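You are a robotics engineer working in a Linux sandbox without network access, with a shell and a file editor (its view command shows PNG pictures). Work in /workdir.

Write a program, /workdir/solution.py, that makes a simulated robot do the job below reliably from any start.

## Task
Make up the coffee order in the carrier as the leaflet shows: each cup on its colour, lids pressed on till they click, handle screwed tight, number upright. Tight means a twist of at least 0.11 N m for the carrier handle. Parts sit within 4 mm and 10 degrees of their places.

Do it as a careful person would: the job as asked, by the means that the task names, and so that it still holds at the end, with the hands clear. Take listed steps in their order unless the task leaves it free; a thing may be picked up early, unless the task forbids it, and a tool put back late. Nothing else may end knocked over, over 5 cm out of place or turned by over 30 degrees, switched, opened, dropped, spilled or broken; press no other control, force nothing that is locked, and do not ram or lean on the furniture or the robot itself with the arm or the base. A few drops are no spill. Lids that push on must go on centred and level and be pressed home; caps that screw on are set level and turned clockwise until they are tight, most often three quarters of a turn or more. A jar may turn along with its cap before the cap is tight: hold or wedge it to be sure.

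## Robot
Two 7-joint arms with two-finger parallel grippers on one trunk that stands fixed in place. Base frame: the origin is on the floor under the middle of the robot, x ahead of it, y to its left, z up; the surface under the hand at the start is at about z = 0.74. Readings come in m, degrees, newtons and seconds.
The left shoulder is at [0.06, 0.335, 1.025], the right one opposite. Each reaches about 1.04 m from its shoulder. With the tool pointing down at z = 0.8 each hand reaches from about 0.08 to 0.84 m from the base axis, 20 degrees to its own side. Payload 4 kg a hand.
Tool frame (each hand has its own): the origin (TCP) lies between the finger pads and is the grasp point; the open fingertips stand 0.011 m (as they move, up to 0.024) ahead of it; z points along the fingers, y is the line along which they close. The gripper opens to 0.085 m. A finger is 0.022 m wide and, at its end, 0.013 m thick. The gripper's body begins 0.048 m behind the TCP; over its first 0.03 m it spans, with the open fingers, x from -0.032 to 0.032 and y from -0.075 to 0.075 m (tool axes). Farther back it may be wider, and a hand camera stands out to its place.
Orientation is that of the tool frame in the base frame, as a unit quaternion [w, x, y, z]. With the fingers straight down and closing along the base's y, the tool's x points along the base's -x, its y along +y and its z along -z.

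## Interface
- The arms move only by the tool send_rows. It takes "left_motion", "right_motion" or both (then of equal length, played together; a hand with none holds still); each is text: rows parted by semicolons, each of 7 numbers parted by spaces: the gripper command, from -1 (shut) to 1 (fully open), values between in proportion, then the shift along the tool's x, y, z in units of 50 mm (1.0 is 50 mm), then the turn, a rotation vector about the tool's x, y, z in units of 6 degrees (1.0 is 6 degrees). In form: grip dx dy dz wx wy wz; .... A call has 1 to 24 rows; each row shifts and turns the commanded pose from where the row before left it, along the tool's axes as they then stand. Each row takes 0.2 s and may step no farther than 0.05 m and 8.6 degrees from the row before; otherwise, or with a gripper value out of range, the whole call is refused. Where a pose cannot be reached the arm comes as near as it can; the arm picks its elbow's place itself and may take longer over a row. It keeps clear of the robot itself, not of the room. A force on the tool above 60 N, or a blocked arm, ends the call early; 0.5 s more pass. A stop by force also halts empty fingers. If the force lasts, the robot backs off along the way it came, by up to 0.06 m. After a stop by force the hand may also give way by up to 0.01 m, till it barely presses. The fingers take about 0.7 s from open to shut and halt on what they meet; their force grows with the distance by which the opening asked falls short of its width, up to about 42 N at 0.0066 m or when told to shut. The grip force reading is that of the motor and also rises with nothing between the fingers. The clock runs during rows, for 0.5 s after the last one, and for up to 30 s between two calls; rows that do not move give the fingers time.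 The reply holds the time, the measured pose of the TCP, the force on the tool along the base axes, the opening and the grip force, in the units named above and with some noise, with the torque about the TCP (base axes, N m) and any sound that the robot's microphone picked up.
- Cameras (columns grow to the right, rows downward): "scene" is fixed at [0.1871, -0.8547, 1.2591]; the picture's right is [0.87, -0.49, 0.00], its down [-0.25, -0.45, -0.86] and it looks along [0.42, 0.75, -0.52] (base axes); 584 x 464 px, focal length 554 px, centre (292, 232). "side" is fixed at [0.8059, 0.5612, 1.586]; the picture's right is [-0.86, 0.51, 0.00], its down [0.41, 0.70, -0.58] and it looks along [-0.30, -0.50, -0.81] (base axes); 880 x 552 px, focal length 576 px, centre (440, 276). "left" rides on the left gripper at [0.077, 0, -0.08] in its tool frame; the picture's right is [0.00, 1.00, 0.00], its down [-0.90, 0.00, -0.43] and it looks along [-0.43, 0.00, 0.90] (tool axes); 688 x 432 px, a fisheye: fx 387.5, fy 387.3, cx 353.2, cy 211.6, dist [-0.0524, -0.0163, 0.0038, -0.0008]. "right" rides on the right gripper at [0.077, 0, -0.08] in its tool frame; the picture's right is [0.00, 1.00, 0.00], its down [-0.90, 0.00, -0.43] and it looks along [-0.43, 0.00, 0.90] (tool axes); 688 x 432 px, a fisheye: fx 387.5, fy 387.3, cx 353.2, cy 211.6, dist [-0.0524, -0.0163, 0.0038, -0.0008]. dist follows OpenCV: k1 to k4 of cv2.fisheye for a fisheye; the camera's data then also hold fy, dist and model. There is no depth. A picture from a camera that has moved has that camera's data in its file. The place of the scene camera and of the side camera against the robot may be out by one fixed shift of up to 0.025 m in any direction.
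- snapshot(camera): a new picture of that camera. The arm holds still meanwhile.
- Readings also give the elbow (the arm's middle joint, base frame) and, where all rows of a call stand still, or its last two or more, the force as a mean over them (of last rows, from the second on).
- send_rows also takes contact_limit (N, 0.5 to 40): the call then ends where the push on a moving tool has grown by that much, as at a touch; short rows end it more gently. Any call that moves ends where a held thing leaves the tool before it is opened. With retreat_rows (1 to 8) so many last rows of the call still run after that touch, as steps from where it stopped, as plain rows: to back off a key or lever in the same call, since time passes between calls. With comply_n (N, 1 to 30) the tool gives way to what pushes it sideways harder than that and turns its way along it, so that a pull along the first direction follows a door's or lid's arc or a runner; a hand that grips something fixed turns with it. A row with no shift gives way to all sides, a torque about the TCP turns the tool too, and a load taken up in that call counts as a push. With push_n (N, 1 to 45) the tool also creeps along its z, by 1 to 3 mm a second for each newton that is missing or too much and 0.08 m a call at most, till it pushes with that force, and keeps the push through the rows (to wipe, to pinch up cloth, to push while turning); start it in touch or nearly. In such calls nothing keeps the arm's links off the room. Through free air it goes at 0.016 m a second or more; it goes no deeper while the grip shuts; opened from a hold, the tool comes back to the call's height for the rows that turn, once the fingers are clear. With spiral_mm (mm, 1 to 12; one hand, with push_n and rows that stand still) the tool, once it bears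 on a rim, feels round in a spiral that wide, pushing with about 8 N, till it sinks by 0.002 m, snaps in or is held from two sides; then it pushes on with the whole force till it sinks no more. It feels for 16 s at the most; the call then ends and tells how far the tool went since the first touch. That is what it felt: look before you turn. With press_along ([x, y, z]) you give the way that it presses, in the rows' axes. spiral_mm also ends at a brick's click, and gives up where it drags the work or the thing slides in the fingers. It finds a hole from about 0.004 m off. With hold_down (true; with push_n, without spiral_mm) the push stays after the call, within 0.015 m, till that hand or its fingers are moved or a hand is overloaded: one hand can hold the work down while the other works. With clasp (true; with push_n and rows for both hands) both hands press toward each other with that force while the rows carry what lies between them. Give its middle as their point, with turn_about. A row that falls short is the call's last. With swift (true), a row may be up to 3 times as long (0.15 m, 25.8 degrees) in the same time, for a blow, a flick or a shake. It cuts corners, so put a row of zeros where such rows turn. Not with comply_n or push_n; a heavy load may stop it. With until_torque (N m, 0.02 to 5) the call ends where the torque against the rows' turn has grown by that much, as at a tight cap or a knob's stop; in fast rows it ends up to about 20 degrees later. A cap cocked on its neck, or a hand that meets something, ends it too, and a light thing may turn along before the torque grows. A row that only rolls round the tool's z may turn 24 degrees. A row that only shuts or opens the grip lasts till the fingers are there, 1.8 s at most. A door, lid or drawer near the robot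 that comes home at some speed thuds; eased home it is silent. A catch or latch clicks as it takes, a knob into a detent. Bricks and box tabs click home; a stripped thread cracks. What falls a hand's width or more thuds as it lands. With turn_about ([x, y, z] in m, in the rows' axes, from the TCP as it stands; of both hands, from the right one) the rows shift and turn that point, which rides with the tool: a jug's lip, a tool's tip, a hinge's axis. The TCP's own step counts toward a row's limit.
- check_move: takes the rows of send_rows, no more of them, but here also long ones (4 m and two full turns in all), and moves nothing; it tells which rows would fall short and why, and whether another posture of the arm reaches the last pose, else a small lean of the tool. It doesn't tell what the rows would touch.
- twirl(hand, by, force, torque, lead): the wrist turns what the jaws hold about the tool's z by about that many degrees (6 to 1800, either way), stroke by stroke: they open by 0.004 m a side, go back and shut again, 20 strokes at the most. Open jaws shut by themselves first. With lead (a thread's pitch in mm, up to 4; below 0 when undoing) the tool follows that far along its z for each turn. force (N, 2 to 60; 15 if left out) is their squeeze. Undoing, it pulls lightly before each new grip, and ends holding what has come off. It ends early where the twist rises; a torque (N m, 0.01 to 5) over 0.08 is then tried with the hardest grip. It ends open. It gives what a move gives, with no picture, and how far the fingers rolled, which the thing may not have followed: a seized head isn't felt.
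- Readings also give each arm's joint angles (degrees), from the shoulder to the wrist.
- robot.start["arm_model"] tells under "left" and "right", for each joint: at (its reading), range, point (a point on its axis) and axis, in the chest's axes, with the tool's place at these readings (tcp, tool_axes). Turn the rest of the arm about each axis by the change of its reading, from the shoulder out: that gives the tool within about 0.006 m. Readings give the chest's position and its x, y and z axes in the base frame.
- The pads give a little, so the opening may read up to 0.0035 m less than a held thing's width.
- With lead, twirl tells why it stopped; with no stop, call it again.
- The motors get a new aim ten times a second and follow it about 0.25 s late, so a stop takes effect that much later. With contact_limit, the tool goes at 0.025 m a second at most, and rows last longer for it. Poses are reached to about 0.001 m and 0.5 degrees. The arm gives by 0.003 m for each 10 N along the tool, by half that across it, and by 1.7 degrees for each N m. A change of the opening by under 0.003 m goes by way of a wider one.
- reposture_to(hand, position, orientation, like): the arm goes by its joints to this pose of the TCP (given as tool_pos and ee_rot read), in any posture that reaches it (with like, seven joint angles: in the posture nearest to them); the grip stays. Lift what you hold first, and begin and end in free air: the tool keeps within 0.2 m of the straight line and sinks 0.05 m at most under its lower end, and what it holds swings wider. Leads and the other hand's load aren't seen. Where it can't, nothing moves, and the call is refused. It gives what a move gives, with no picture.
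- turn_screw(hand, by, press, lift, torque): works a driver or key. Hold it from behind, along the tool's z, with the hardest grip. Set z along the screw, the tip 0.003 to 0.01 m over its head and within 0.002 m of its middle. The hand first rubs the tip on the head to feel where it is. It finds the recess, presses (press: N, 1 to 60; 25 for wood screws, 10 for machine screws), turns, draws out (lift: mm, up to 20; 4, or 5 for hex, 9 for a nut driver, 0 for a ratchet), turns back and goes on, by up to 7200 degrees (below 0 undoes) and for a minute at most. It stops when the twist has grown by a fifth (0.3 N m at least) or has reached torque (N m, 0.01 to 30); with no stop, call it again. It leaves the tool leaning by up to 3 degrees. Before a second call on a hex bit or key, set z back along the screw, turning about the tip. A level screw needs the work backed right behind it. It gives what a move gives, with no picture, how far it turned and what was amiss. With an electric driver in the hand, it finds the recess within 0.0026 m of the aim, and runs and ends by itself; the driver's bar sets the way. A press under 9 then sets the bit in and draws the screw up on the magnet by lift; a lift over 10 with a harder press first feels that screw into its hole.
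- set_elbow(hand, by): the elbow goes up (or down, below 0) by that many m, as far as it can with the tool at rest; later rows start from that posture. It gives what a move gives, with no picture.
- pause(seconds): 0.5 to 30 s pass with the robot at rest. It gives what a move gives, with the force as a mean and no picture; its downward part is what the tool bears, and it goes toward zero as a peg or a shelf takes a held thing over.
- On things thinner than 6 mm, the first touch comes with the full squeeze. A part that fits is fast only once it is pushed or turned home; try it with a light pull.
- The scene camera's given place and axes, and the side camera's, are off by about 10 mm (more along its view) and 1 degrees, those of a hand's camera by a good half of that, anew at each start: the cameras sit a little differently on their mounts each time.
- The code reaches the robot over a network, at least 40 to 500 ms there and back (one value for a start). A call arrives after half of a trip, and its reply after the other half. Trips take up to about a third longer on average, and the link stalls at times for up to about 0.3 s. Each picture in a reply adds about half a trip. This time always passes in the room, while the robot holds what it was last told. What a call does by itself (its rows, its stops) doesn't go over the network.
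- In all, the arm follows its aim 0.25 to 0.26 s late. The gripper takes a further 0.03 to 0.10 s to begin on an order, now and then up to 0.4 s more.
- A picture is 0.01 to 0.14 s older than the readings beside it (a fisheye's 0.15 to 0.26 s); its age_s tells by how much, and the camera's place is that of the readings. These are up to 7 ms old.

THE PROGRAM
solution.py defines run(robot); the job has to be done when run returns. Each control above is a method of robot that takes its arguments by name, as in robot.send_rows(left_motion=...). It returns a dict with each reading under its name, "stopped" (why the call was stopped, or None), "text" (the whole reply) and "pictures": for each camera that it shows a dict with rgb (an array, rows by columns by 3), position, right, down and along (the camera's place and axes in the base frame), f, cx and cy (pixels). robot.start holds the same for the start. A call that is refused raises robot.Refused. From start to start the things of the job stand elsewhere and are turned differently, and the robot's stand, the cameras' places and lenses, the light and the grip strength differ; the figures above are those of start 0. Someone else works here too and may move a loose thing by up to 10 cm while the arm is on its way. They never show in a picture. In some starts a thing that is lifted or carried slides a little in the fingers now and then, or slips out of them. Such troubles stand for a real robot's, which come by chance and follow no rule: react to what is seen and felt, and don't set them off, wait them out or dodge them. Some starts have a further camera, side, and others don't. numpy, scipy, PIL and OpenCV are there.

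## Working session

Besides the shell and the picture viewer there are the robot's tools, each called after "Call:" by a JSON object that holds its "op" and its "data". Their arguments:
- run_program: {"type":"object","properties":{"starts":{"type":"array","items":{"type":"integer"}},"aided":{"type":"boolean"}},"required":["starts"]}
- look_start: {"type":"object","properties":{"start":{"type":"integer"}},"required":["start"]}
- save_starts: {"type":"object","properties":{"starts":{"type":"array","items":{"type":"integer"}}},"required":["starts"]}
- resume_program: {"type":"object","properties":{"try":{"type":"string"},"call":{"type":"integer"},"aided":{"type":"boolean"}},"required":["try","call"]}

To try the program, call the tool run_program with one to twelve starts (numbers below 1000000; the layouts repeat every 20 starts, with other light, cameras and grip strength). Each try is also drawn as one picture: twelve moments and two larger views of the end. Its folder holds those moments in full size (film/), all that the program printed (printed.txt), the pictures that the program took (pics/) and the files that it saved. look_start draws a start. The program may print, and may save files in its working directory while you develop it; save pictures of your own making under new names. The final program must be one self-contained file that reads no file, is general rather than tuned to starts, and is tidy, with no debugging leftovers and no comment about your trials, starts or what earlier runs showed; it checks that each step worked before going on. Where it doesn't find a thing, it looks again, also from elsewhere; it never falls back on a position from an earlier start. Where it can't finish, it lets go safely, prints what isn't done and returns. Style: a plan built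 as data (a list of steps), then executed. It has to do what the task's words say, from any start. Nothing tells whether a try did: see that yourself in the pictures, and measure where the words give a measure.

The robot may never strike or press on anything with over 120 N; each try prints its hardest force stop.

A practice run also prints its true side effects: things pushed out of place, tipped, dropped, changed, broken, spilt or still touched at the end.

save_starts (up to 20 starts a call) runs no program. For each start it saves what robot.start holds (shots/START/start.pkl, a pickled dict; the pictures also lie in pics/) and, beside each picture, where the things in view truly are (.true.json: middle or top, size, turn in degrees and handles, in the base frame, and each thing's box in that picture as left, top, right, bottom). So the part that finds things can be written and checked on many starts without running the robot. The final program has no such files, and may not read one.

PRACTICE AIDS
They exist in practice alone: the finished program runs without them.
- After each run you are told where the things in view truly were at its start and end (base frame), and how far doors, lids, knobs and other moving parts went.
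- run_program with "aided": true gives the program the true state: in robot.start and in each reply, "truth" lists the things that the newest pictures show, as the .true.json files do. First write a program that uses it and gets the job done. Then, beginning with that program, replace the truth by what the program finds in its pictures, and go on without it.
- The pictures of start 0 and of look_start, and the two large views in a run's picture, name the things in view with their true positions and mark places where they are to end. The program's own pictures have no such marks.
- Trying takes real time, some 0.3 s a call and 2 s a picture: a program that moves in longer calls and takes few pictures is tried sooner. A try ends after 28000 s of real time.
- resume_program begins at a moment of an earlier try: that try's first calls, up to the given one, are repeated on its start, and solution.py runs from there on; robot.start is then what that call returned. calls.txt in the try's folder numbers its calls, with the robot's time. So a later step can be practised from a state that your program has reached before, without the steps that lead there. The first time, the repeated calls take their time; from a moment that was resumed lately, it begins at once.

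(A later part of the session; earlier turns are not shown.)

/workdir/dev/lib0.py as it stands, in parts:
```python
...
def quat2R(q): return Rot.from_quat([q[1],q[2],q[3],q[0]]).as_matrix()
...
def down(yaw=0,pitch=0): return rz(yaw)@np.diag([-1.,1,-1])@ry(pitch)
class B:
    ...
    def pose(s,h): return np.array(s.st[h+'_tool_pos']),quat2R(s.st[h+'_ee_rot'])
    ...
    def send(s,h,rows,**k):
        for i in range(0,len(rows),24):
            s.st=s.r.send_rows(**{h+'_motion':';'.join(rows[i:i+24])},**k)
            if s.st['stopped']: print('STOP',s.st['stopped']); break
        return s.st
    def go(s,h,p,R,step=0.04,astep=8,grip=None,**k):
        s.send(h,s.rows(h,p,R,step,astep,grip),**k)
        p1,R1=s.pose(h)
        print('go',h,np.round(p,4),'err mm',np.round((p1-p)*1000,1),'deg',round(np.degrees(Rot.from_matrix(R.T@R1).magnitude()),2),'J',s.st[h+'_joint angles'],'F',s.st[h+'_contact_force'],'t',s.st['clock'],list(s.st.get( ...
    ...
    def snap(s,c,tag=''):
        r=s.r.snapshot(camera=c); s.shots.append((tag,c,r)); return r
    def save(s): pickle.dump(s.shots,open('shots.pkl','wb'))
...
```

View /workdir/v/a.png

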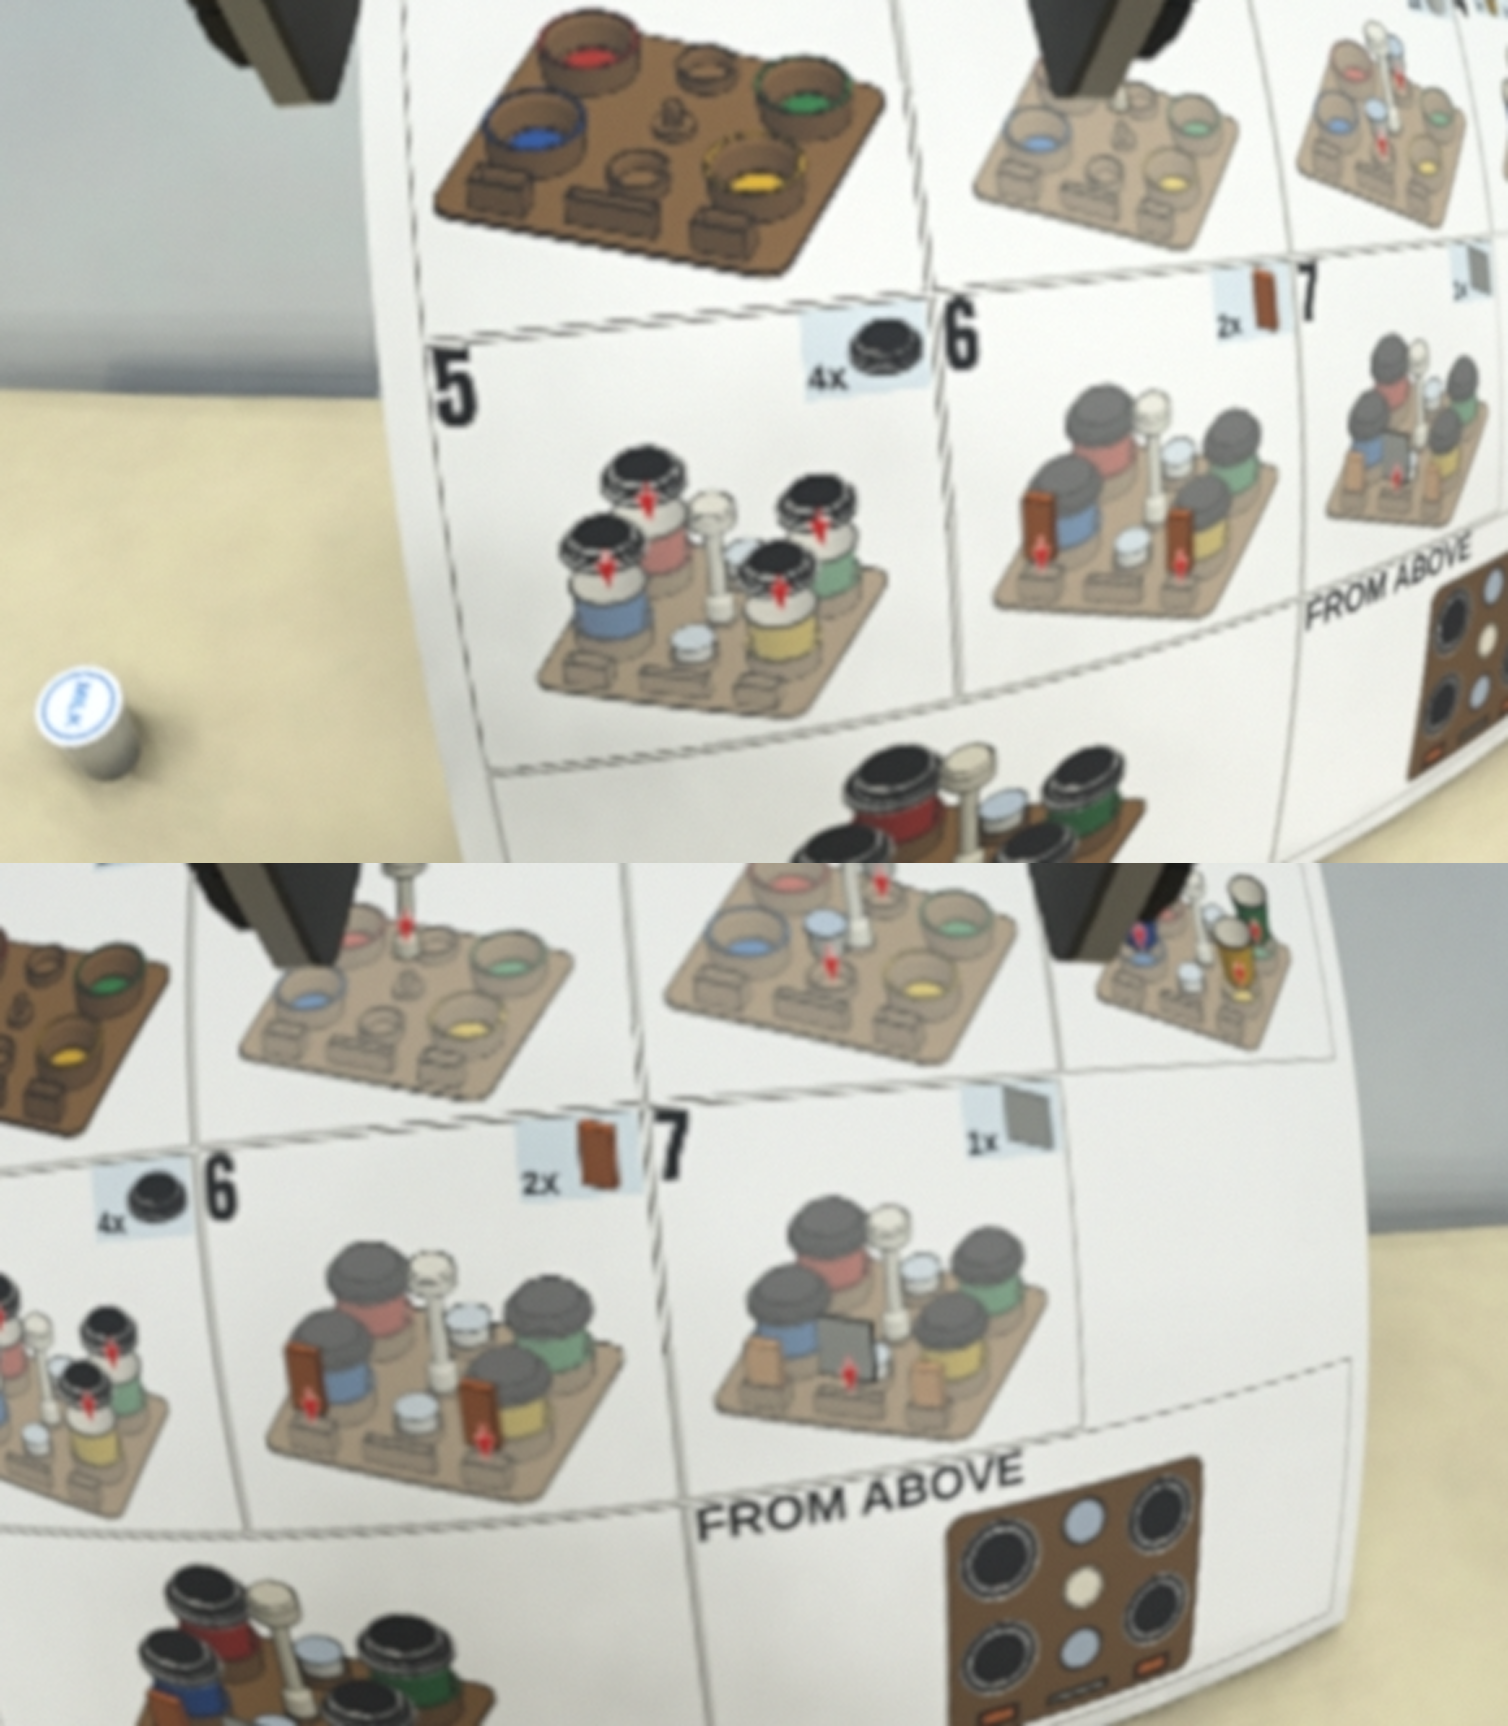

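View /workdir/v/b.png

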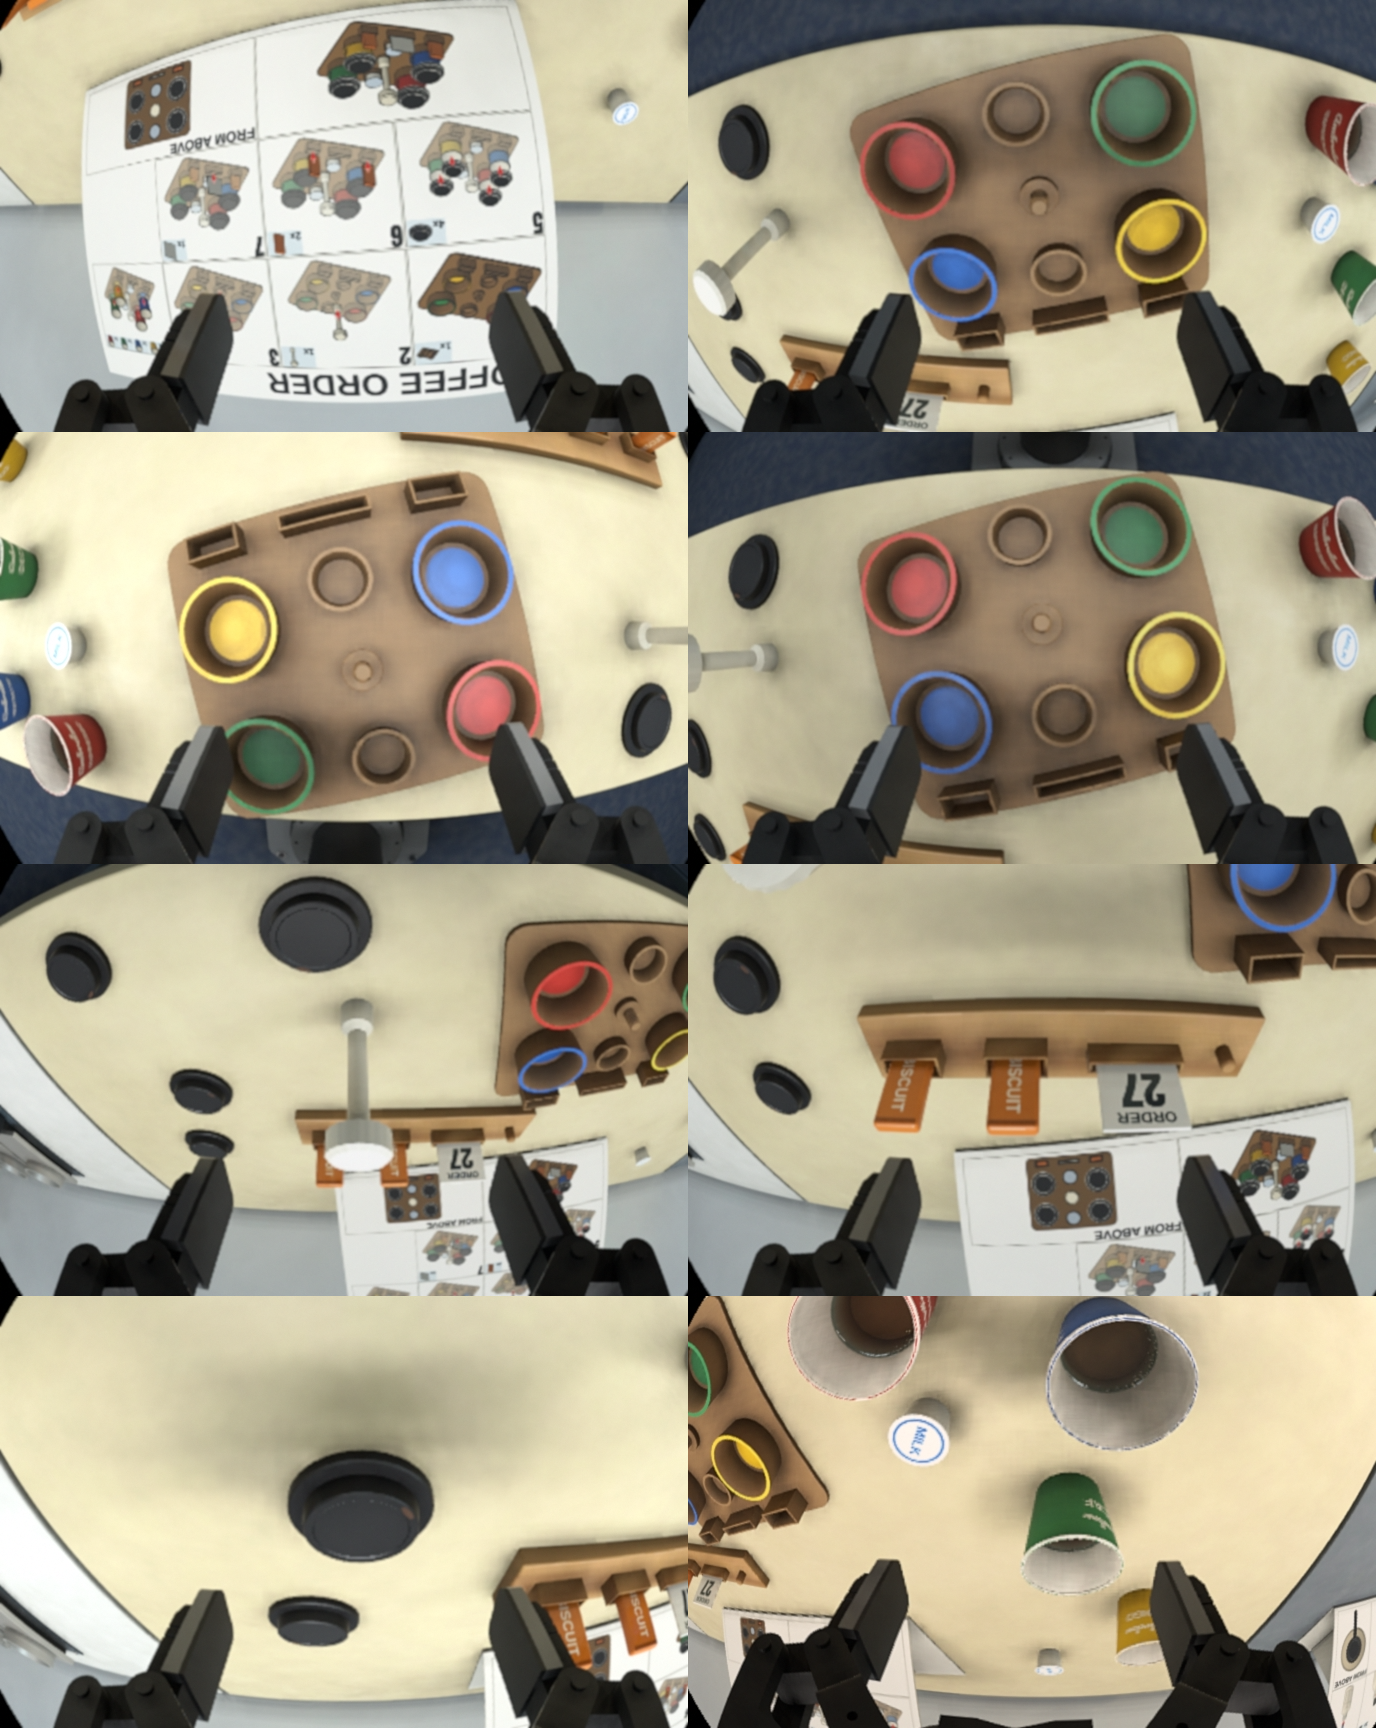

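```bash
cd /workdir; cat > dev/geo.py <<'E'
import numpy as np, cv2, pickle
from scipy.spatial.transform import Rotation as Rot
from scipy.optimize import least_squares
from scipy import ndimage as ndi
class Cam:
    def __init__(s,p,fix=np.zeros(6)):
        s.p=p; s.rgb=p['rgb']; s.set(fix)
    def set(s,fix):
        p=s.p; R=np.array([p['right'],p['down'],p['along']]).T
        u,_,vt=np.linalg.svd(R); R=u@vt
        s.pos=np.array(p['position'])+R@fix[:3]; s.R=R@Rot.from_rotvec(fix[3:6]).as_matrix()
        s.fs=1+(fix[6] if len(fix)>6 else 0)
        return s
    def proj(s,P):
        q=(np.asarray(P)-s.pos)@s.R; p=s.p
        r=np.hypot(q[...,0],q[...,1])+1e-12
        if 'dist' in p:
            t=np.arctan2(r,q[...,2]); k=p['dist']; t2=t*t
            d=t*(1+t2*(k[0]+t2*(k[1]+t2*(k[2]+t2*k[3]))))/r
        else: d=1/q[...,2]
        return np.stack([p['cx']+s.fs*p['f']*d*q[...,0],p['cy']+s.fs*p.get('fy',p['f'])*d*q[...,1]],-1)
    def ray(s,uv):
        p=s.p; uv=np.asarray(uv,float); a=(uv[...,0]-p['cx'])/p['f']/s.fs; b=(uv[...,1]-p['cy'])/p.get('fy',p['f'])/s.fs
        d=np.hypot(a,b)+1e-12; t=d.copy(); k=p['dist']
        for _ in range(12):
            t2=t*t; t=d/(1+t2*(k[0]+t2*(k[1]+t2*(k[2]+t2*k[3]))))
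        return np.stack([np.sin(t)*a/d,np.sin(t)*b/d,np.cos(t)],-1)@s.R.T
    def onplane(s,uv,z):
        r=s.ray(uv); return s.pos+r*((z-s.pos[2])/r[...,2])[...,None]
def samp(img,uv):
    return cv2.remap(img,uv[...,0].astype('f4'),uv[...,1].astype('f4'),cv2.INTER_LINEAR)
def ortho(cam,c,yaw,z,half,res):
    g=np.arange(-half,half,res); X,Y=np.meshgrid(g,-g); a=np.radians(yaw)
    P=np.stack([c[0]+X*np.cos(a)-Y*np.sin(a),c[1]+X*np.sin(a)+Y*np.cos(a),0*X+z],-1)
    uv=cam.proj(P); return cv2.remap(cam.rgb,uv[...,0].astype('f4'),uv[...,1].astype('f4'),cv2.INTER_CUBIC)
E
cat > dev/cal0.py <<'E'
from geo import *
S=pickle.load(open('../runs/002_start0/shots.pkl','rb'))
cams=[Cam(r['pictures'][c]) for t,c,r in S if t.startswith('car')]
def colourness(rgb,name):
    f=rgb.astype('f4'); R,G,B=f[...,0],f[...,1],f[...,2]
    return {'red':R-1.45*G+0.0*B,'green':G-R,'blue':B-R,'yellow':G-B*1.2}[name]
names=['red','green','blue','yellow']; sg=np.array([[-1,1],[1,1],[-1,-1],[1,-1]])
th=np.linspace(0,2*np.pi,60,endpoint=False)
def ring(x,i,dr=0):
    cx,cy,yaw,z,a,b,r=x[:7]
    X=sg[i,0]*a+(r+dr)*np.cos(th);Y=sg[i,1]*b+(r+dr)*np.sin(th)
    return np.stack([cx+X*np.cos(yaw)-Y*np.sin(yaw),cy+X*np.sin(yaw)+Y*np.cos(yaw),0*X+z],-1)
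x=np.r_[0.492,-0.029,np.radians(103),0.768,0.078,0.044,0.029,np.zeros(7)]
for it,sr in enumerate([20,14,10,7,6,6,6]):
    obs=[]
    for cam in cams:
        cam.set(x[7:])
        for i,n in enumerate(names):
            uv=cam.proj(ring(x,i)); t=np.roll(uv,-1,0)-np.roll(uv,1,0); nr=np.stack([t[:,1],-t[:,0]],-1); nr/=np.linalg.norm(nr,axis=1)[:,None]
            o=np.arange(-sr-5,sr+5.01,0.25); pr=samp(colourness(cam.rgb,n),uv[:,None]+o[None,:,None]*nr[:,None])
            pr=ndi.gaussian_filter1d(pr,4,axis=1)
            rid=pr[:,20:-20]-np.maximum(pr[:,:-40],pr[:,40:]); k=rid.argmax(1); ok=rid.max(1)>12
            ok&=(uv[:,1]>8)&(uv[:,1]<424)
            obs.append((cam,i,uv+o[20:-20][k][:,None]*nr,nr,ok))
    def res(x):
        out=[]
        for cam,i,m,nr,ok in obs:
            cam.set(x[7:]); out.append(((cam.proj(ring(x,i))-m)*nr).sum(1)[ok])
        return np.concatenate(out)
    r=least_squares(res,x,loss='cauchy',f_scale=max(0.4,sr/4 if it<4 else 0),x_scale=1e-3); x=r.x
    print(len(r.fun),np.median(abs(r.fun)).round(3),np.round(x,4))
np.save('cal0.npy',x)
for c in cams: c.set(x[7:])
cv2.imwrite('../v/a.png',np.hstack([ortho(cams[4],x[:2],np.degrees(x[2]),z,0.13,0.00025) for z in (x[3],)])[...,::-1])
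E
cd dev; python3 cal0.py
```

```text
1565 0.434 [ 4.9050e-01 -2.9900e-02  1.8019e+00  7.6930e-01  7.6200e-02  4.5400e-02
  3.1000e-02  5.0000e-04 -3.8000e-03 -1.0000e-02 -7.7000e-03 -1.4700e-02
  8.0000e-03  8.3000e-03]
1576 0.312 [ 4.9040e-01 -2.9900e-02  1.7957e+00  7.6940e-01  7.6500e-02  4.5500e-02
  3.1400e-02 -4.0000e-04 -3.4000e-03 -1.0300e-02 -6.0000e-03 -1.1100e-02
  1.4600e-02  6.0000e-03]
1576 0.258 [ 4.9040e-01 -2.9900e-02  1.7955e+00  7.6940e-01  7.6500e-02  4.5500e-02
  3.1400e-02 -4.0000e-04 -3.4000e-03 -1.0400e-02 -6.2000e-03 -1.1100e-02
  1.4800e-02  5.9000e-03]
1576 0.26 [ 4.9040e-01 -2.9900e-02  1.7954e+00  7.6940e-01  7.6500e-02  4.5500e-02
  3.1400e-02 -4.0000e-04 -3.5000e-03 -1.0200e-02 -6.3000e-03 -1.1200e-02
  1.5000e-02  5.7000e-03]
1576 0.29 [ 4.9070e-01 -2.9900e-02  1.7959e+00  7.6930e-01  7.5600e-02  4.5000e-02
  3.1000e-02 -1.0000e-04 -3.4000e-03 -6.6000e-03 -6.4000e-03 -1.1900e-02
  1.4600e-02  2.2000e-03]
1577 0.259 [ 4.9060e-01 -2.9900e-02  1.7961e+00  7.6940e-01  7.5700e-02  4.5100e-02
  3.1000e-02 -2.0000e-04 -3.5000e-03 -7.2000e-03 -6.9000e-03 -1.1500e-02
  1.4400e-02  3.2000e-03]
1577 0.255 [ 4.9070e-01 -2.9900e-02  1.7962e+00  7.6940e-01  7.5700e-02  4.5000e-02
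  3.1000e-02 -2.0000e-04 -3.5000e-03 -6.8000e-03 -6.7000e-03 -1.1600e-02
  1.4200e-02  2.7000e-03]
```

```bash
cd /workdir; cat dev/lib0.py > solution.py; cat >> solution.py <<'E'
def run(robot):
    b=B(robot)
    def look(h,target,dist,yaw,pitch,tag):
        R=down(yaw,pitch); al=R@np.array([-0.43,0,0.903]); c=np.array(target)-al*dist
        b.go(h,c-R@np.array([0.077,0,-0.08]),R)
        p0,R0=b.pose(h); b.send(h,[f'{b.g[h]} 0 0 0 0 0 0']*3); p1,R1=b.pose(h)
        print('   settle',np.round((p1-p0)*1000,1),np.round(np.degrees(Rot.from_matrix(R0.T@R1).as_rotvec()),2))
        return b.snap(h,tag)
    b.go('left',[0.35,0.45,1.05],down(60))
    C=[0.495,-0.03,0.75]
    for d,yaw,pitch in [(0.4,0,25),(0.25,0,0),(0.2,-50,10),(0.3,-90,-15),(0.2,-130,25),(0.3,-180,-15),(0.22,-220,0),(0.36,-260,20)]:
        look('right',C,d,yaw,pitch,'car')
    b.go('right',[0.5,-0.2,1.0],down(-120))
    for d,yaw,pitch in [(0.2,-120,10),(0.3,-60,25),(0.22,0,-35)]:
        look('right',[0.5,-0.265,0.80],d+0.03,yaw,pitch,'handle')
    b.go('right',[0.5,-0.3,1.0],down(-30))
    for d,yaw,pitch in [(0.16,-30,-35),(0.18,-90,25),(0.16,-180,-30)]:
        look('right',[0.616,-0.409,0.76],d,yaw,pitch,'lid')
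    b.go('right',[0.6,-0.3,1.0],down(-120))
    for d,yaw,pitch in [(0.22,-90,20),(0.22,-30,0),(0.22,0,-25)]:
        look('right',[0.685,-0.2,0.79],d,yaw,pitch,'caddy')
    b.go('right',[0.5,-0.1,1.0],down(-30))
    for d,yaw,pitch in [(0.2,-80,20),(0.22,-70,-30),(0.22,-150,-30)]:
        look('right',[0.48,0.2,0.79],d,yaw,pitch,'cups')
    b.go('right',[0.5,-0.1,1.0],down(-100))
    # repeat small steps
    for i in range(4):
        p0,R0=b.pose('right'); b.send('right',['1 0 0 0.01 0 0 0']); p1,R1=b.pose('right'); print('small',np.round((p1-p0)*1000,2),p1,b.st['right_ee_rot'])
    for i in range(4):
        p0,R0=b.pose('right'); b.send('right',['1 0.01 0 0 0 0 0']); p1,R1=b.pose('right'); print('small',np.round((p1-p0)*1000,2),p1,b.st['right_ee_rot'])
    for i in range(3):
        p0,R0=b.pose('right'); b.send('right',['1 0 0 0 0 0 0']); p1,R1=b.pose('right'); print('zero',np.round((p1-p0)*1000,2),p1,b.st['right_ee_rot'])
    print(b.st['text'])
    # look at the left hand with the right camera
    b.go('right',[0.55,-0.15,1.0],down(0))
    b.go('right',[0.55,-0.15,1.05],down(90,-64.5))
    b.go('left',[0.55,0.2,0.95],down(90))
    for yaw,g in ((90,1),(180,1),(180,0.2),(180,-0.5),(270,-1)):
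        b.go('left',[0.55,0.2,0.95],down(yaw),grip=g); b.send('left',[f'{g} 0 0 0 0 0 0']*3)
        r=b.snap('right','hand'); r['state']=b.st; b.snap('left','self')
        print(g,b.st['left_gripper_width'])
    b.save()
E
```

```text
(no output)
```

Call:
{"op": "run_program", "data": {"starts": [0], "aided": true}}

```text
start 0: the program ran to its end; ended at 148 s after 100 calls; force stops 0; side effects: none; picture: runs/003_start0/film.png
truly, at the start (base frame, m): cup carrier middle [0.506, -0.026, 0.754], turned 103.0 degrees; red espresso cup middle [0.428, 0.201, 0.771], turned -167.0 degrees; green espresso cup middle [0.576, 0.294, 0.771], turned -146.0 degrees; blue espresso cup middle [0.458, 0.308, 0.771], turned -167.0 degrees; yellow espresso cup middle [0.723, 0.374, 0.771], turned -81.0 degrees; milk portion middle [0.508, 0.207, 0.753], turned -25.0 degrees; wrapped biscuit middle [0.685, -0.218, 0.784], turned -90.0 degrees; milk portion middle [0.854, 0.284, 0.753], turned -169.0 degrees; wrapped biscuit middle [0.685, -0.283, 0.784], turned -90.0 degrees; number tag middle [0.685, -0.146, 0.784], turned -90.0 degrees; espresso lid middle [0.445, -0.465, 0.748], turned 127.0 degrees; espresso lid middle [0.741, -0.444, 0.748], turned 50.0 degrees; espresso lid middle [0.439, -0.279, 0.748], turned 72.0 degrees; espresso lid middle [0.616, -0.409, 0.748], turned -145.0 degrees; carrier handle middle [0.513, -0.255, 0.797], turned 66.0 degrees; wooden caddy middle [0.685, -0.188, 0.755], turned -90.0 degrees
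truly, at the end (base frame, m): cup carrier middle [0.506, -0.026, 0.754], turned 103.0 degrees; red espresso cup middle [0.428, 0.201, 0.771], turned -167.0 degrees; green espresso cup middle [0.576, 0.294, 0.771], turned -146.0 degrees; blue espresso cup middle [0.458, 0.308, 0.771], turned -167.0 degrees; yellow espresso cup middle [0.723, 0.374, 0.771], turned -81.0 degrees; milk portion middle [0.508, 0.207, 0.753], turned -25.0 degrees; wrapped biscuit middle [0.685, -0.218, 0.784], turned -90.0 degrees; milk portion middle [0.854, 0.284, 0.753], turned -169.0 degrees; wrapped biscuit middle [0.685, -0.283, 0.784], turned -90.0 degrees; number tag middle [0.685, -0.146, 0.784], turned -90.0 degrees; espresso lid middle [0.445, -0.465, 0.748], turned 127.0 degrees; espresso lid middle [0.741, -0.444, 0.748], turned 50.0 degrees; espresso lid middle [0.439, -0.279, 0.748], turned 72.0 degrees; espresso lid middle [0.616, -0.409, 0.748], turned -145.0 degrees; carrier handle middle [0.513, -0.255, 0.797], turned 66.0 degrees; wooden caddy middle [0.685, -0.188, 0.755], turned -90.0 degrees
 0.5002 -0.1002  0.9987] [0.002, 0.765, 0.644, -0.001]
small [ 0.1 -0.1  0.1] [ 0.5003 -0.1003  0.9988] [0.002, 0.765, 0.644, -0.001]
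small [-0.5  1.7  0.1] [ 0.4998 -0.0986  0.9989] [0.002, 0.765, 0.644, -0.001]
small [ 0.  -0.2 -0.1] [ 0.4998 -0.0988  0.9988] [0.002, 0.765, 0.644, -0.001]
zero [0. 0. 0.] [ 0.4998 -0.0988  0.9988] [0.002, 0.765, 0.644, -0.001]
zero [0. 0. 0.] [ 0.4998 -0.0988  0.9988] [0.002, 0.765, 0.644, -0.001]
zero [0. 0. 0.] [ 0.4998 -0.0988  0.9988] [0.002, 0.765, 0.644, -0.001]
clock: 114.8
left_tool_pos: [0.35, 0.4486, 1.0505]
left_ee_rot: [0.0, -0.501, 0.866, 0.0]
left_contact_force: [-0.8, -0.9, 0.3]
left_mean force: [-0.13, -0.06, -0.04]
left_moment: [0.01, -0.03, -0.01]
left_gripper_width: 0.0853
left_grip_force: 0.0
left_joint angles: [-28.7, 1.6, -6.3, 104.1, 0.2, 74.3, 142.2]
left_elbow: [0.0678, 0.3396, 1.4433]
right_tool_pos: [0.4998, -0.0988, 0.9988]
right_ee_rot: [0.002, 0.765, 0.644, -0.001]
right_contact_force: [0.0, -0.2, -0.3]
right_mean force: [0.15, -0.25, 0.18]
right_moment: [0.04, 0.02, 0.02]
right_gripper_width: 0.0854
right_grip_force: 0.1
right_joint angles: [21.8, 28.2, -9.6, 78.5, 4.9, 73.7, 48.6]
right_elbow: [0.2437, -0.262, 1.3954]
right joints allow a turn about the tool's z of: [270.0, -170.0]
chest position: [-0.0001, -0.0, 1.0247]
chest axes: [[1.0, 0.0, 0.0], [0.0, 1.0, 0.0], [0.0, 0.0, 1.0]]
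go right [ 0.55 -0.15  1.  ] err mm [0.7 0.2 0.1] deg 0.28 J [2.9, 34.6, -31.2, 71.9, 17.3, 78.0, 147.1] F [0.8, 1.5, 0.4] t 118.2 []
go right [ 0.55 -0.15  1.05] err mm [  0.1  -0.2 -11.2] deg 24.08 J [-16.4, 103.8, -163.2, 98.0, 92.4, 111.2, 175.2] F [0.6, -0.5, -0.2] t 122.1 []
go left [0.55 0.2  0.95] err mm [ 0.   2.1 -0.7] deg 0.0 J [7.0, 32.0, -12.2, 82.0, 7.0, 66.7, 69.9] F [-0.2, -0.2, 0.3] t 125.4 []
go left [0.55 0.2  0.95] err mm [ 0.2  0.  -0.5] deg 0.0 J [7.3, 32.1, -12.2, 81.9, 7.0, 66.8, 69.6] F [-0.3, -0.3, 0.0] t 127.2 []
1 0.0853
go left [0.55 0.2  0.95] err mm [-0.3 -0.7 -0.2] deg 0.32 J [20.2, 31.2, 8.9, 82.5, -5.2, 66.7, -10.3] F [-0.8, 0.0, -0.5] t 132.6 []
1 0.0853
go left [0.55 0.2  0.95] err mm [-0.2 -0.6 -0.4] deg 0.16 J [20.2, 31.2, 9.0, 82.5, -5.2, 66.7, -10.6] F [0.1, 0.3, 0.1] t 136.3 []
0.2 0.0513
go left [0.55 0.2  0.95] err mm [-0.1  0.   1.1] deg 0.43 J [20.5, 31.1, 9.2, 82.4, -4.8, 66.7, -10.9] F [0.3, 0.2, 0.4] t 140.2 []
-0.5 0.0211
go left [0.55 0.2  0.95] err mm [-0.1  0.6 -0.8] deg 0.42 J [33.8, 33.5, 32.2, 82.8, -18.5, 69.3, -89.4] F [-0.1, 0.3, -0.7] t 145.7 []
-1 0.0
```

```bash
cd /workdir; head -56 runs/003_start0/printed.txt | cut -c1-150; python3 - <<'E'
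import pickle,cv2,numpy as np
S=pickle.load(open('runs/003_start0/shots.pkl','rb'))
ims=[r['pictures'][c]['rgb'] for t,c,r in S if t=='hand']
ims=ims+[r['pictures'][c]['rgb'] for t,c,r in S if t=='self'][3:4]
cv2.imwrite('v/a.png',np.vstack([np.hstack(ims[i:i+2]) for i in (0,2,4)])[...,::-1])
E
```

```text
go left [0.35 0.45 1.05] err mm [-0.7 -1.5  1.4] deg 0.2 J [-28.8, 1.6, -6.4, 104.1, 0.1, 74.3, 142.2] F [-1.4, 0.0, 0.4] t 2.8 []
go right [ 0.5277 -0.03    1.045 ] err mm [ -3.6 -19.3  -6.4] deg 2.65 J [21.9, 53.6, -16.4, 28.6, 0.9, 117.8, 146.1] F [-0.2, -0.7, 0.9] t 6.3 []
   settle [ 0.   0.  -0.1] [0. 0. 0.]
go right [ 0.4645 -0.03    0.8958] err mm [-0.2  0.1  0.5] deg 0.47 J [24.1, 36.2, -20.1, 87.1, 13.6, 59.2, 132.9] F [0.3, 1.3, -0.4] t 10.1 []
   settle [-0.3 -0.2 -0.4] [-0.12  0.11 -0.  ]
go right [ 0.5005 -0.0366  0.8506] err mm [0.3 0.2 0.7] deg 0.44 J [20.9, 42.7, -12.1, 83.2, -1.8, 56.3, 100.7] F [1.4, 0.3, -0.1] t 14.1 []
   settle [-0.2 -0.1  0.4] [-0.08 -0.21 -0.26]
go right [0.495  0.0696 0.9209] err mm [0.9 0.7 0.7] deg 0.44 J [50.1, 53.4, 7.5, 46.6, 4.2, 90.8, 44.3] F [-0.5, 0.6, -0.6] t 18.1 []
   settle [ 0.3 -0.4 -0.2] [ 0.15  0.17 -0.1 ]
go right [ 0.4729 -0.0563  0.845 ] err mm [ 0.2 -1.7  0.6] deg 0.66 J [21.9, 29.4, -7.9, 118.5, -28.2, 10.3, 49.2] F [-0.5, 0.7, 0.2] t 22.1 []
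   settle [ 0.3  0.1 -0.4] [ 0.15 -0.05  0.03]
go right [ 0.5946 -0.03    0.9209] err mm [-0.8 -0.5  1.6] deg 0.41 J [30.6, 61.1, 20.0, 31.0, -22.9, 103.3, -21.4] F [0.7, -0.3, 0.6] t 26.5 []
   settle [ 0.1  0.2 -0.2] [ 0.21 -0.11 -0.14]
go right [ 0.5085 -0.0413  0.8687] err mm [-0.6 -1.1  0.1] deg 0.23 J [50.8, 42.0, 31.6, 84.2, -23.6, 60.5, -54.1] F [0.0, -0.8, 0.5] t 30.3 []
   settle [ 0.2  0.2 -0.4] [-0.25 -0.03 -0.22]
go right [ 0.4931 -0.0194  1.0069] err mm [ 0.7  0.2 -0.4] deg 0.22 J [66.3, 46.6, 51.4, 58.6, -15.3, 93.2, -104.3] F [-0.6, 0.6, -0.4] t 34.3 []
   settle [ 0.   0.  -0.4] [-0.23  0.07 -0.13]
go right [ 0.5 -0.2  1. ] err mm [-0.8 -0.4  0.4] deg 0.38 J [27.9, 22.5, 16.9, 87.5, -6.8, 70.7, 50.1] F [-0.2, -0.4, -0.5] t 40.5 []
go right [ 0.4997 -0.2655  0.9296] err mm [ 0.2 -0.4 -1. ] deg 0.26 J [14.4, 22.2, 16.5, 103.7, -19.0, 51.7, 71.8] F [-0.2, -0.6, 1.0] t 41.9 []
   settle [ 1.   0.6 -0.2] [-0.11 -0.05  0.09]
go right [ 0.5167 -0.2938  1.025 ] err mm [-1.6 -0.3  1.2] deg 0.3 J [-8.3, 31.7, 0.7, 72.3, -19.7, 92.2, 131.1] F [-0.3, 1.0, -0.9] t 46.2 []
   settle [-0.1  0.  -0.4] [ 0.04 -0.06  0.27]
go right [ 0.3914 -0.265   0.9019] err mm [10.9 -2.   8.5] deg 6.39 J [25.0, 4.0, 6.3, 144.5, 76.7, 9.6, 82.3] F [0.2, -0.7, -1.0] t 52.3 []
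   settle [0.  0.  0.1] [0. 0. 0.]
go right [ 0.5 -0.3  1. ] err mm [-0.9  0.9  0.8] deg 0.48 J [2.0, 20.2, -2.5, 90.2, 0.8, 69.4, 145.9] F [0.1, -0.1, 0.8] t 57.5 []
go right [ 0.5898 -0.3939  0.8175] err mm [ 2.  -1.8 -0.2] deg 0.28 J [28.1, 41.2, 35.6, 120.4, 29.6, -6.5, 113.9] F [0.2, 0.0, 0.5] t 59.6 []
   settle [-0.1  0.5 -0.1] [ 0.04 -0.14 -0.13]
go right [ 0.616  -0.4435  0.835 ] err mm [-1.8  0.1  0.2] deg 0.41 J [-30.9, 54.1, -14.5, 67.8, -12.6, 68.8, 116.6] F [-0.4, 0.2, -0.2] t 64.6 []
   settle [ 0.4 -0.4  0.3] [-0.08 -0.08 -0.02]
go right [ 0.6411 -0.409   0.8199] err mm [-2.2 -1.5  0.6] deg 4.15 J [-5.9, 80.0, 6.4, 10.5, -2.5, 117.4, 11.6] F [0.3, 0.5, 1.0] t 70.0 []
   settle [0.  0.1 0.2] [-0.03 -0.   -0.11]
go right [ 0.6 -0.3  1. ] err mm [ 1.2  0.9 -0.4] deg 0.41 J [-2.5, 34.6, -10.9, 67.6, 6.6, 78.5, 52.4] F [0.6, 0.5, 0.9] t 74.6 []
go right [ 0.685  -0.224   0.9075] err mm [-0.3 -0.5 -0.4] deg 0.28 J [-10.1, 52.9, -24.7, 56.4, -0.4, 71.4, 84.7] F [-0.4, 0.6, -0.9] t 76.5 []
   settle [-0.2 -0.5 -0.4] [-0.08 -0.08 -0.01]
go right [ 0.6698 -0.1912  0.9087] err mm [0.9 0.8 0.9] deg 0.38 J [2.1, 52.9, -27.7, 53.2, 22.0, 78.4, 125.6] F [-0.3, -0.2, 0.6] t 80.8 []
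   settle [ 0.  -0.2 -0.4] [-0.    0.    0.14]
go right [ 0.6189 -0.2     0.8901] err mm [-1.6  0.7 -0.7] deg 0.48 J [0.6, 33.5, -24.1, 102.0, 45.6, 29.4, 125.0] F [0.0, 0.9, 0.3] t 84.4 []
   settle [ 0.5 -0.1 -0.3] [0.05 0.11 0.22]
go right [ 0.5 -0.1  1. ] err mm [ 1.5 -0.9  1.3] deg 0.34 J [8.9, 31.2, -31.4, 77.5, 16.5, 75.8, 109.5] F [0.5, 0.3, -0.3] t 88.0 []
go right [0.4845 0.1744 0.8876] err mm [-1.5  1.1 -0.8] deg 0.49 J [31.3, 50.3, -23.2, 65.7, 1.4, 55.0, 54.3] F [0.2, -0.2, 1.0] t 90.4 []
   settle [-0.1 -0.6  0.3] [-0.16  0.16 -0.12]
go right [0.4545 0.2701 0.884 ] err mm [ 11.  -40.8   1.7] deg 21.7 J [57.1, 76.0, -7.6, 2.5, 15.2, 106.3, 50.1] F [-0.6, -0.2, -0.4] t 94.6 []
   settle [-0.1  0.1  0.3] [0. 0. 0.]
go right [0.5446 0.2373 0.884 ] err mm [-78.7  -8.9   1.8] deg 77.72 J [57.0, 75.9, -7.6, 2.7, 15.1, 106.3, 49.3] F [-0.6, -0.8, -0.2] t 97.5 []
   settle [-0.1  0.  -0.1] [0. 0. 0.]
go right [ 0.5 -0.1  1. ] err mm [-0.7  0.3 -0.4] deg 0.32 J [21.7, 28.1, -9.6, 78.6, 4.8, 73.8, 48.7] F [0.5, 0.2, -0.1] t 103.3 []
small [ 0.5 -1.4 -0.2] [ 0.4998 -0.1011  0.9994] [0.002, 0.765, 0.644, -0.001]
small [-0.1  0.1  0.2] [ 0.4997 -0.101   0.9996] [0.001, 0.765, 0.644, 0.0]
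small [ 0.1 -0.1 -1.2] [ 0.4998 -0.1011  0.9984] [0.002, 0.765, 0.644, -0.001]
small [0.  0.  0.1] [ 0.4998 -0.1011  0.9985] [0.002, 0.765, 0.644, -0.001]
small [0.4 0.9 0.2] [ 0.5002 -0.1002  0.9987] [0.002, 0.765, 0.644, -0.001]
small [ 0.1 -0.1  0.1] [ 0.5003 -0.1003  0.9988] [0.002, 0.765, 0.644, -0.001]
small [-0.5  1.7  0.1] [ 0.4998 -0.0986  0.9989] [0.002, 0.765, 0.644, -0.001]
small [ 0.  -0.2 -0.1] [ 0.4998 -0.0988  0.9988] [0.002, 0.765, 0.644, -0.001]
zero [0. 0. 0.] [ 0.4998 -0.0988  0.9988] [0.002, 0.765, 0.644, -0.001]
zero [0. 0. 0.] [ 0.4998 -0.0988  0.9988] [0.002, 0.765, 0.644, -0.001]
```

View /workdir/v/a.png

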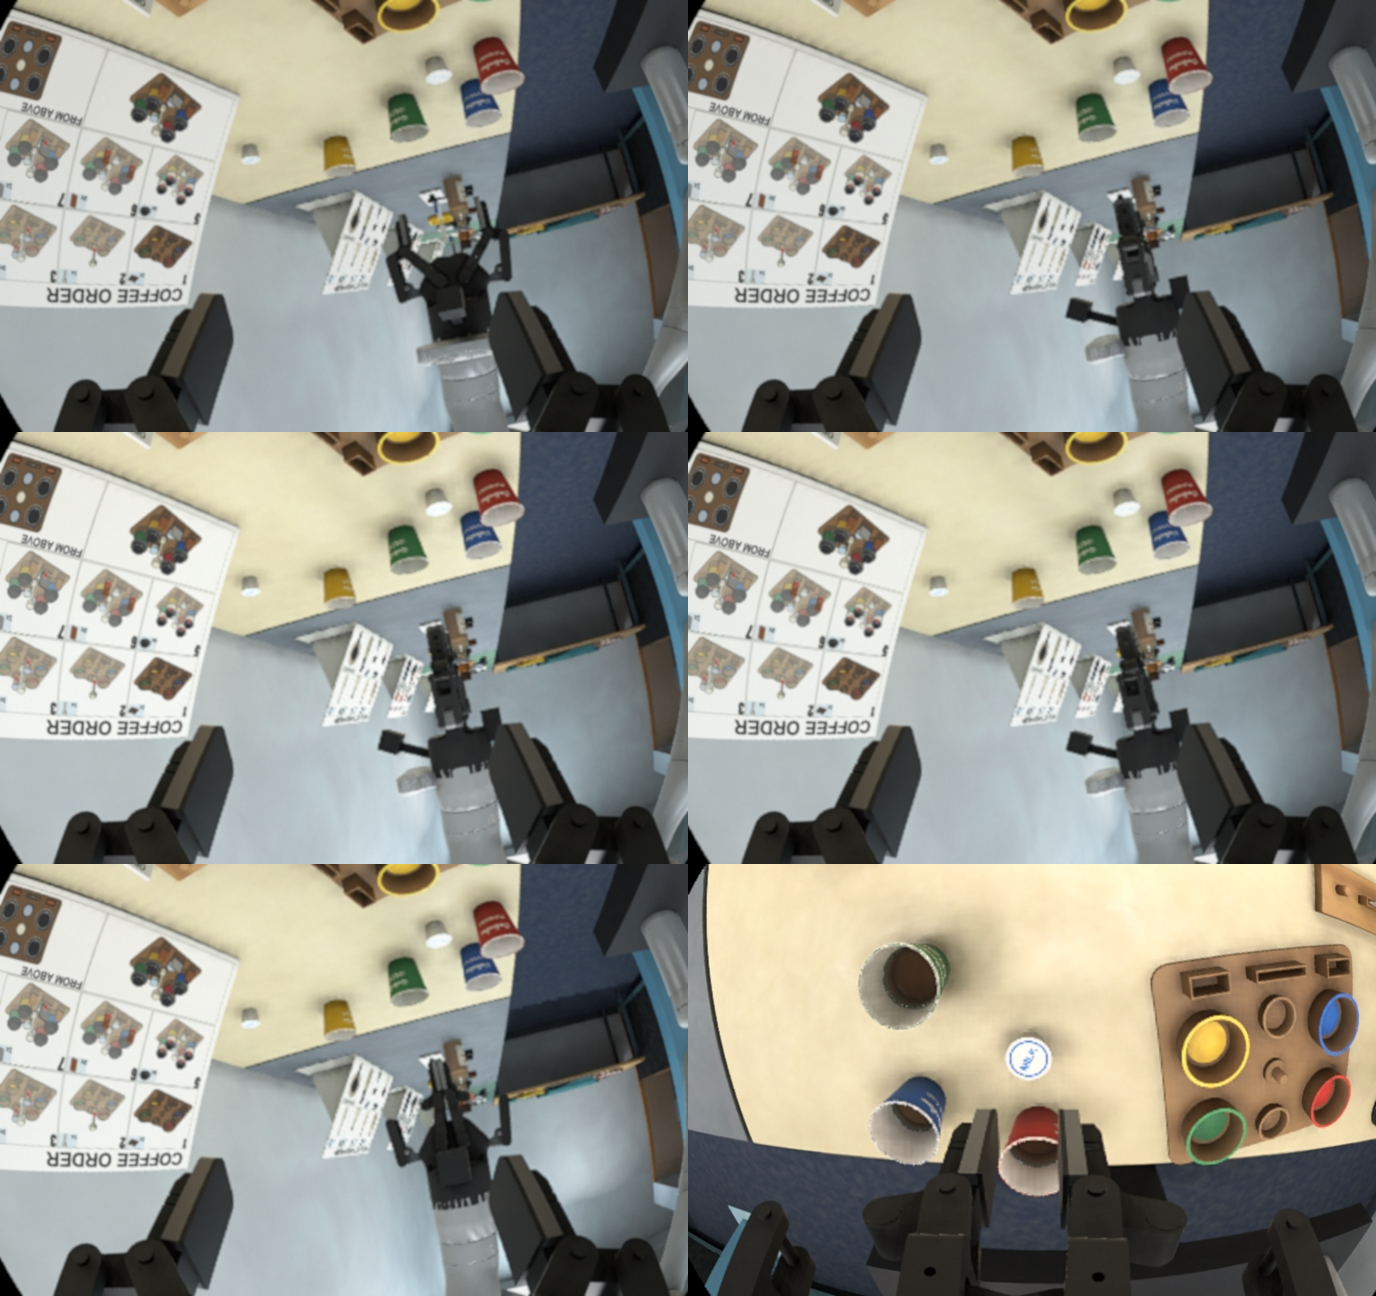

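```bash
cd /workdir/dev; sed -i 's/002_start0/003_start0/; s/x=np.r_\[0.492.*/x=np.r_[0.4907,-0.03,np.radians(103),0.7694,0.0757,0.045,0.031,0,-0.0035,-0.006,-0.0067,-0.0116,0.0142,0]/; s/\[20,14,10,7,6,6,6\]/[8,6,5,4,4,4]/' cal0.py; python3 cal0.py | tail -4
cat > m1.py <<'E'
from geo import *
from lib0 import quat2R
S=pickle.load(open('../runs/003_start0/shots.pkl','rb')); x=np.load('cal0.npy')
def plane(cam,o,ex,ey,xr,yr,res,grid=0.01):
    gx=np.arange(xr[0],xr[1],res); gy=np.arange(yr[1],yr[0],-res); X,Y=np.meshgrid(gx,gy)
    uv=cam.proj(np.array(o)+X[...,None]*np.array(ex)+Y[...,None]*np.array(ey))
    im=cv2.remap(cam.rgb,uv[...,0].astype('f4'),uv[...,1].astype('f4'),cv2.INTER_CUBIC); ov=im.copy()
    for v in np.arange(np.ceil(xr[0]/grid),xr[1]/grid):
        u=int(round((v*grid-xr[0])/res)); cv2.line(ov,(u,0),(u,im.shape[0]),(255,0,255) if v%5==0 else (0,255,255),1)
        if v%2==0: cv2.putText(im,str(int(round(v*grid*1000))),(u+1,10),0,0.35,(255,0,0))
    for v in np.arange(np.ceil(yr[0]/grid),yr[1]/grid):
        u=int(round((yr[1]-v*grid)/res)); cv2.line(ov,(0,u),(im.shape[1],u),(255,0,255) if v%5==0 else (0,255,255),1)
        if v%2==0: cv2.putText(im,str(int(round(v*grid*1000))),(0,u-1),0,0.35,(255,0,0))
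    return cv2.addWeighted(im,0.78,ov,0.22,0)
if __name__=='__main__':
    H=[r for t,c,r in S if t=='hand']; out=[]
    for r,ax in ((H[0],1),(H[1],0),(H[4],1)):
        cam=Cam(r['pictures']['right'],x[7:]); st=r['state']; R=quat2R(st['left_ee_rot'])
        im=plane(cam,st['left_tool_pos'],R[:,ax],-R[:,2],(-0.11,0.12),(-0.03,0.21),0.0004)
        out.append((255*(im/255)**0.6).astype('u1'))
    cv2.imwrite('../v/a.png',np.hstack(out)[...,::-1])
E
python3 m1.py
```

```text
  8.6000e-03 -1.3000e-03]
1797 0.257 [ 4.9090e-01 -2.9900e-02  1.8021e+00  7.6900e-01  7.3700e-02  4.3900e-02
  3.0200e-02 -1.6000e-03 -3.2000e-03  7.0000e-04 -6.1000e-03 -6.1000e-03
  8.5000e-03 -1.1000e-03]
```

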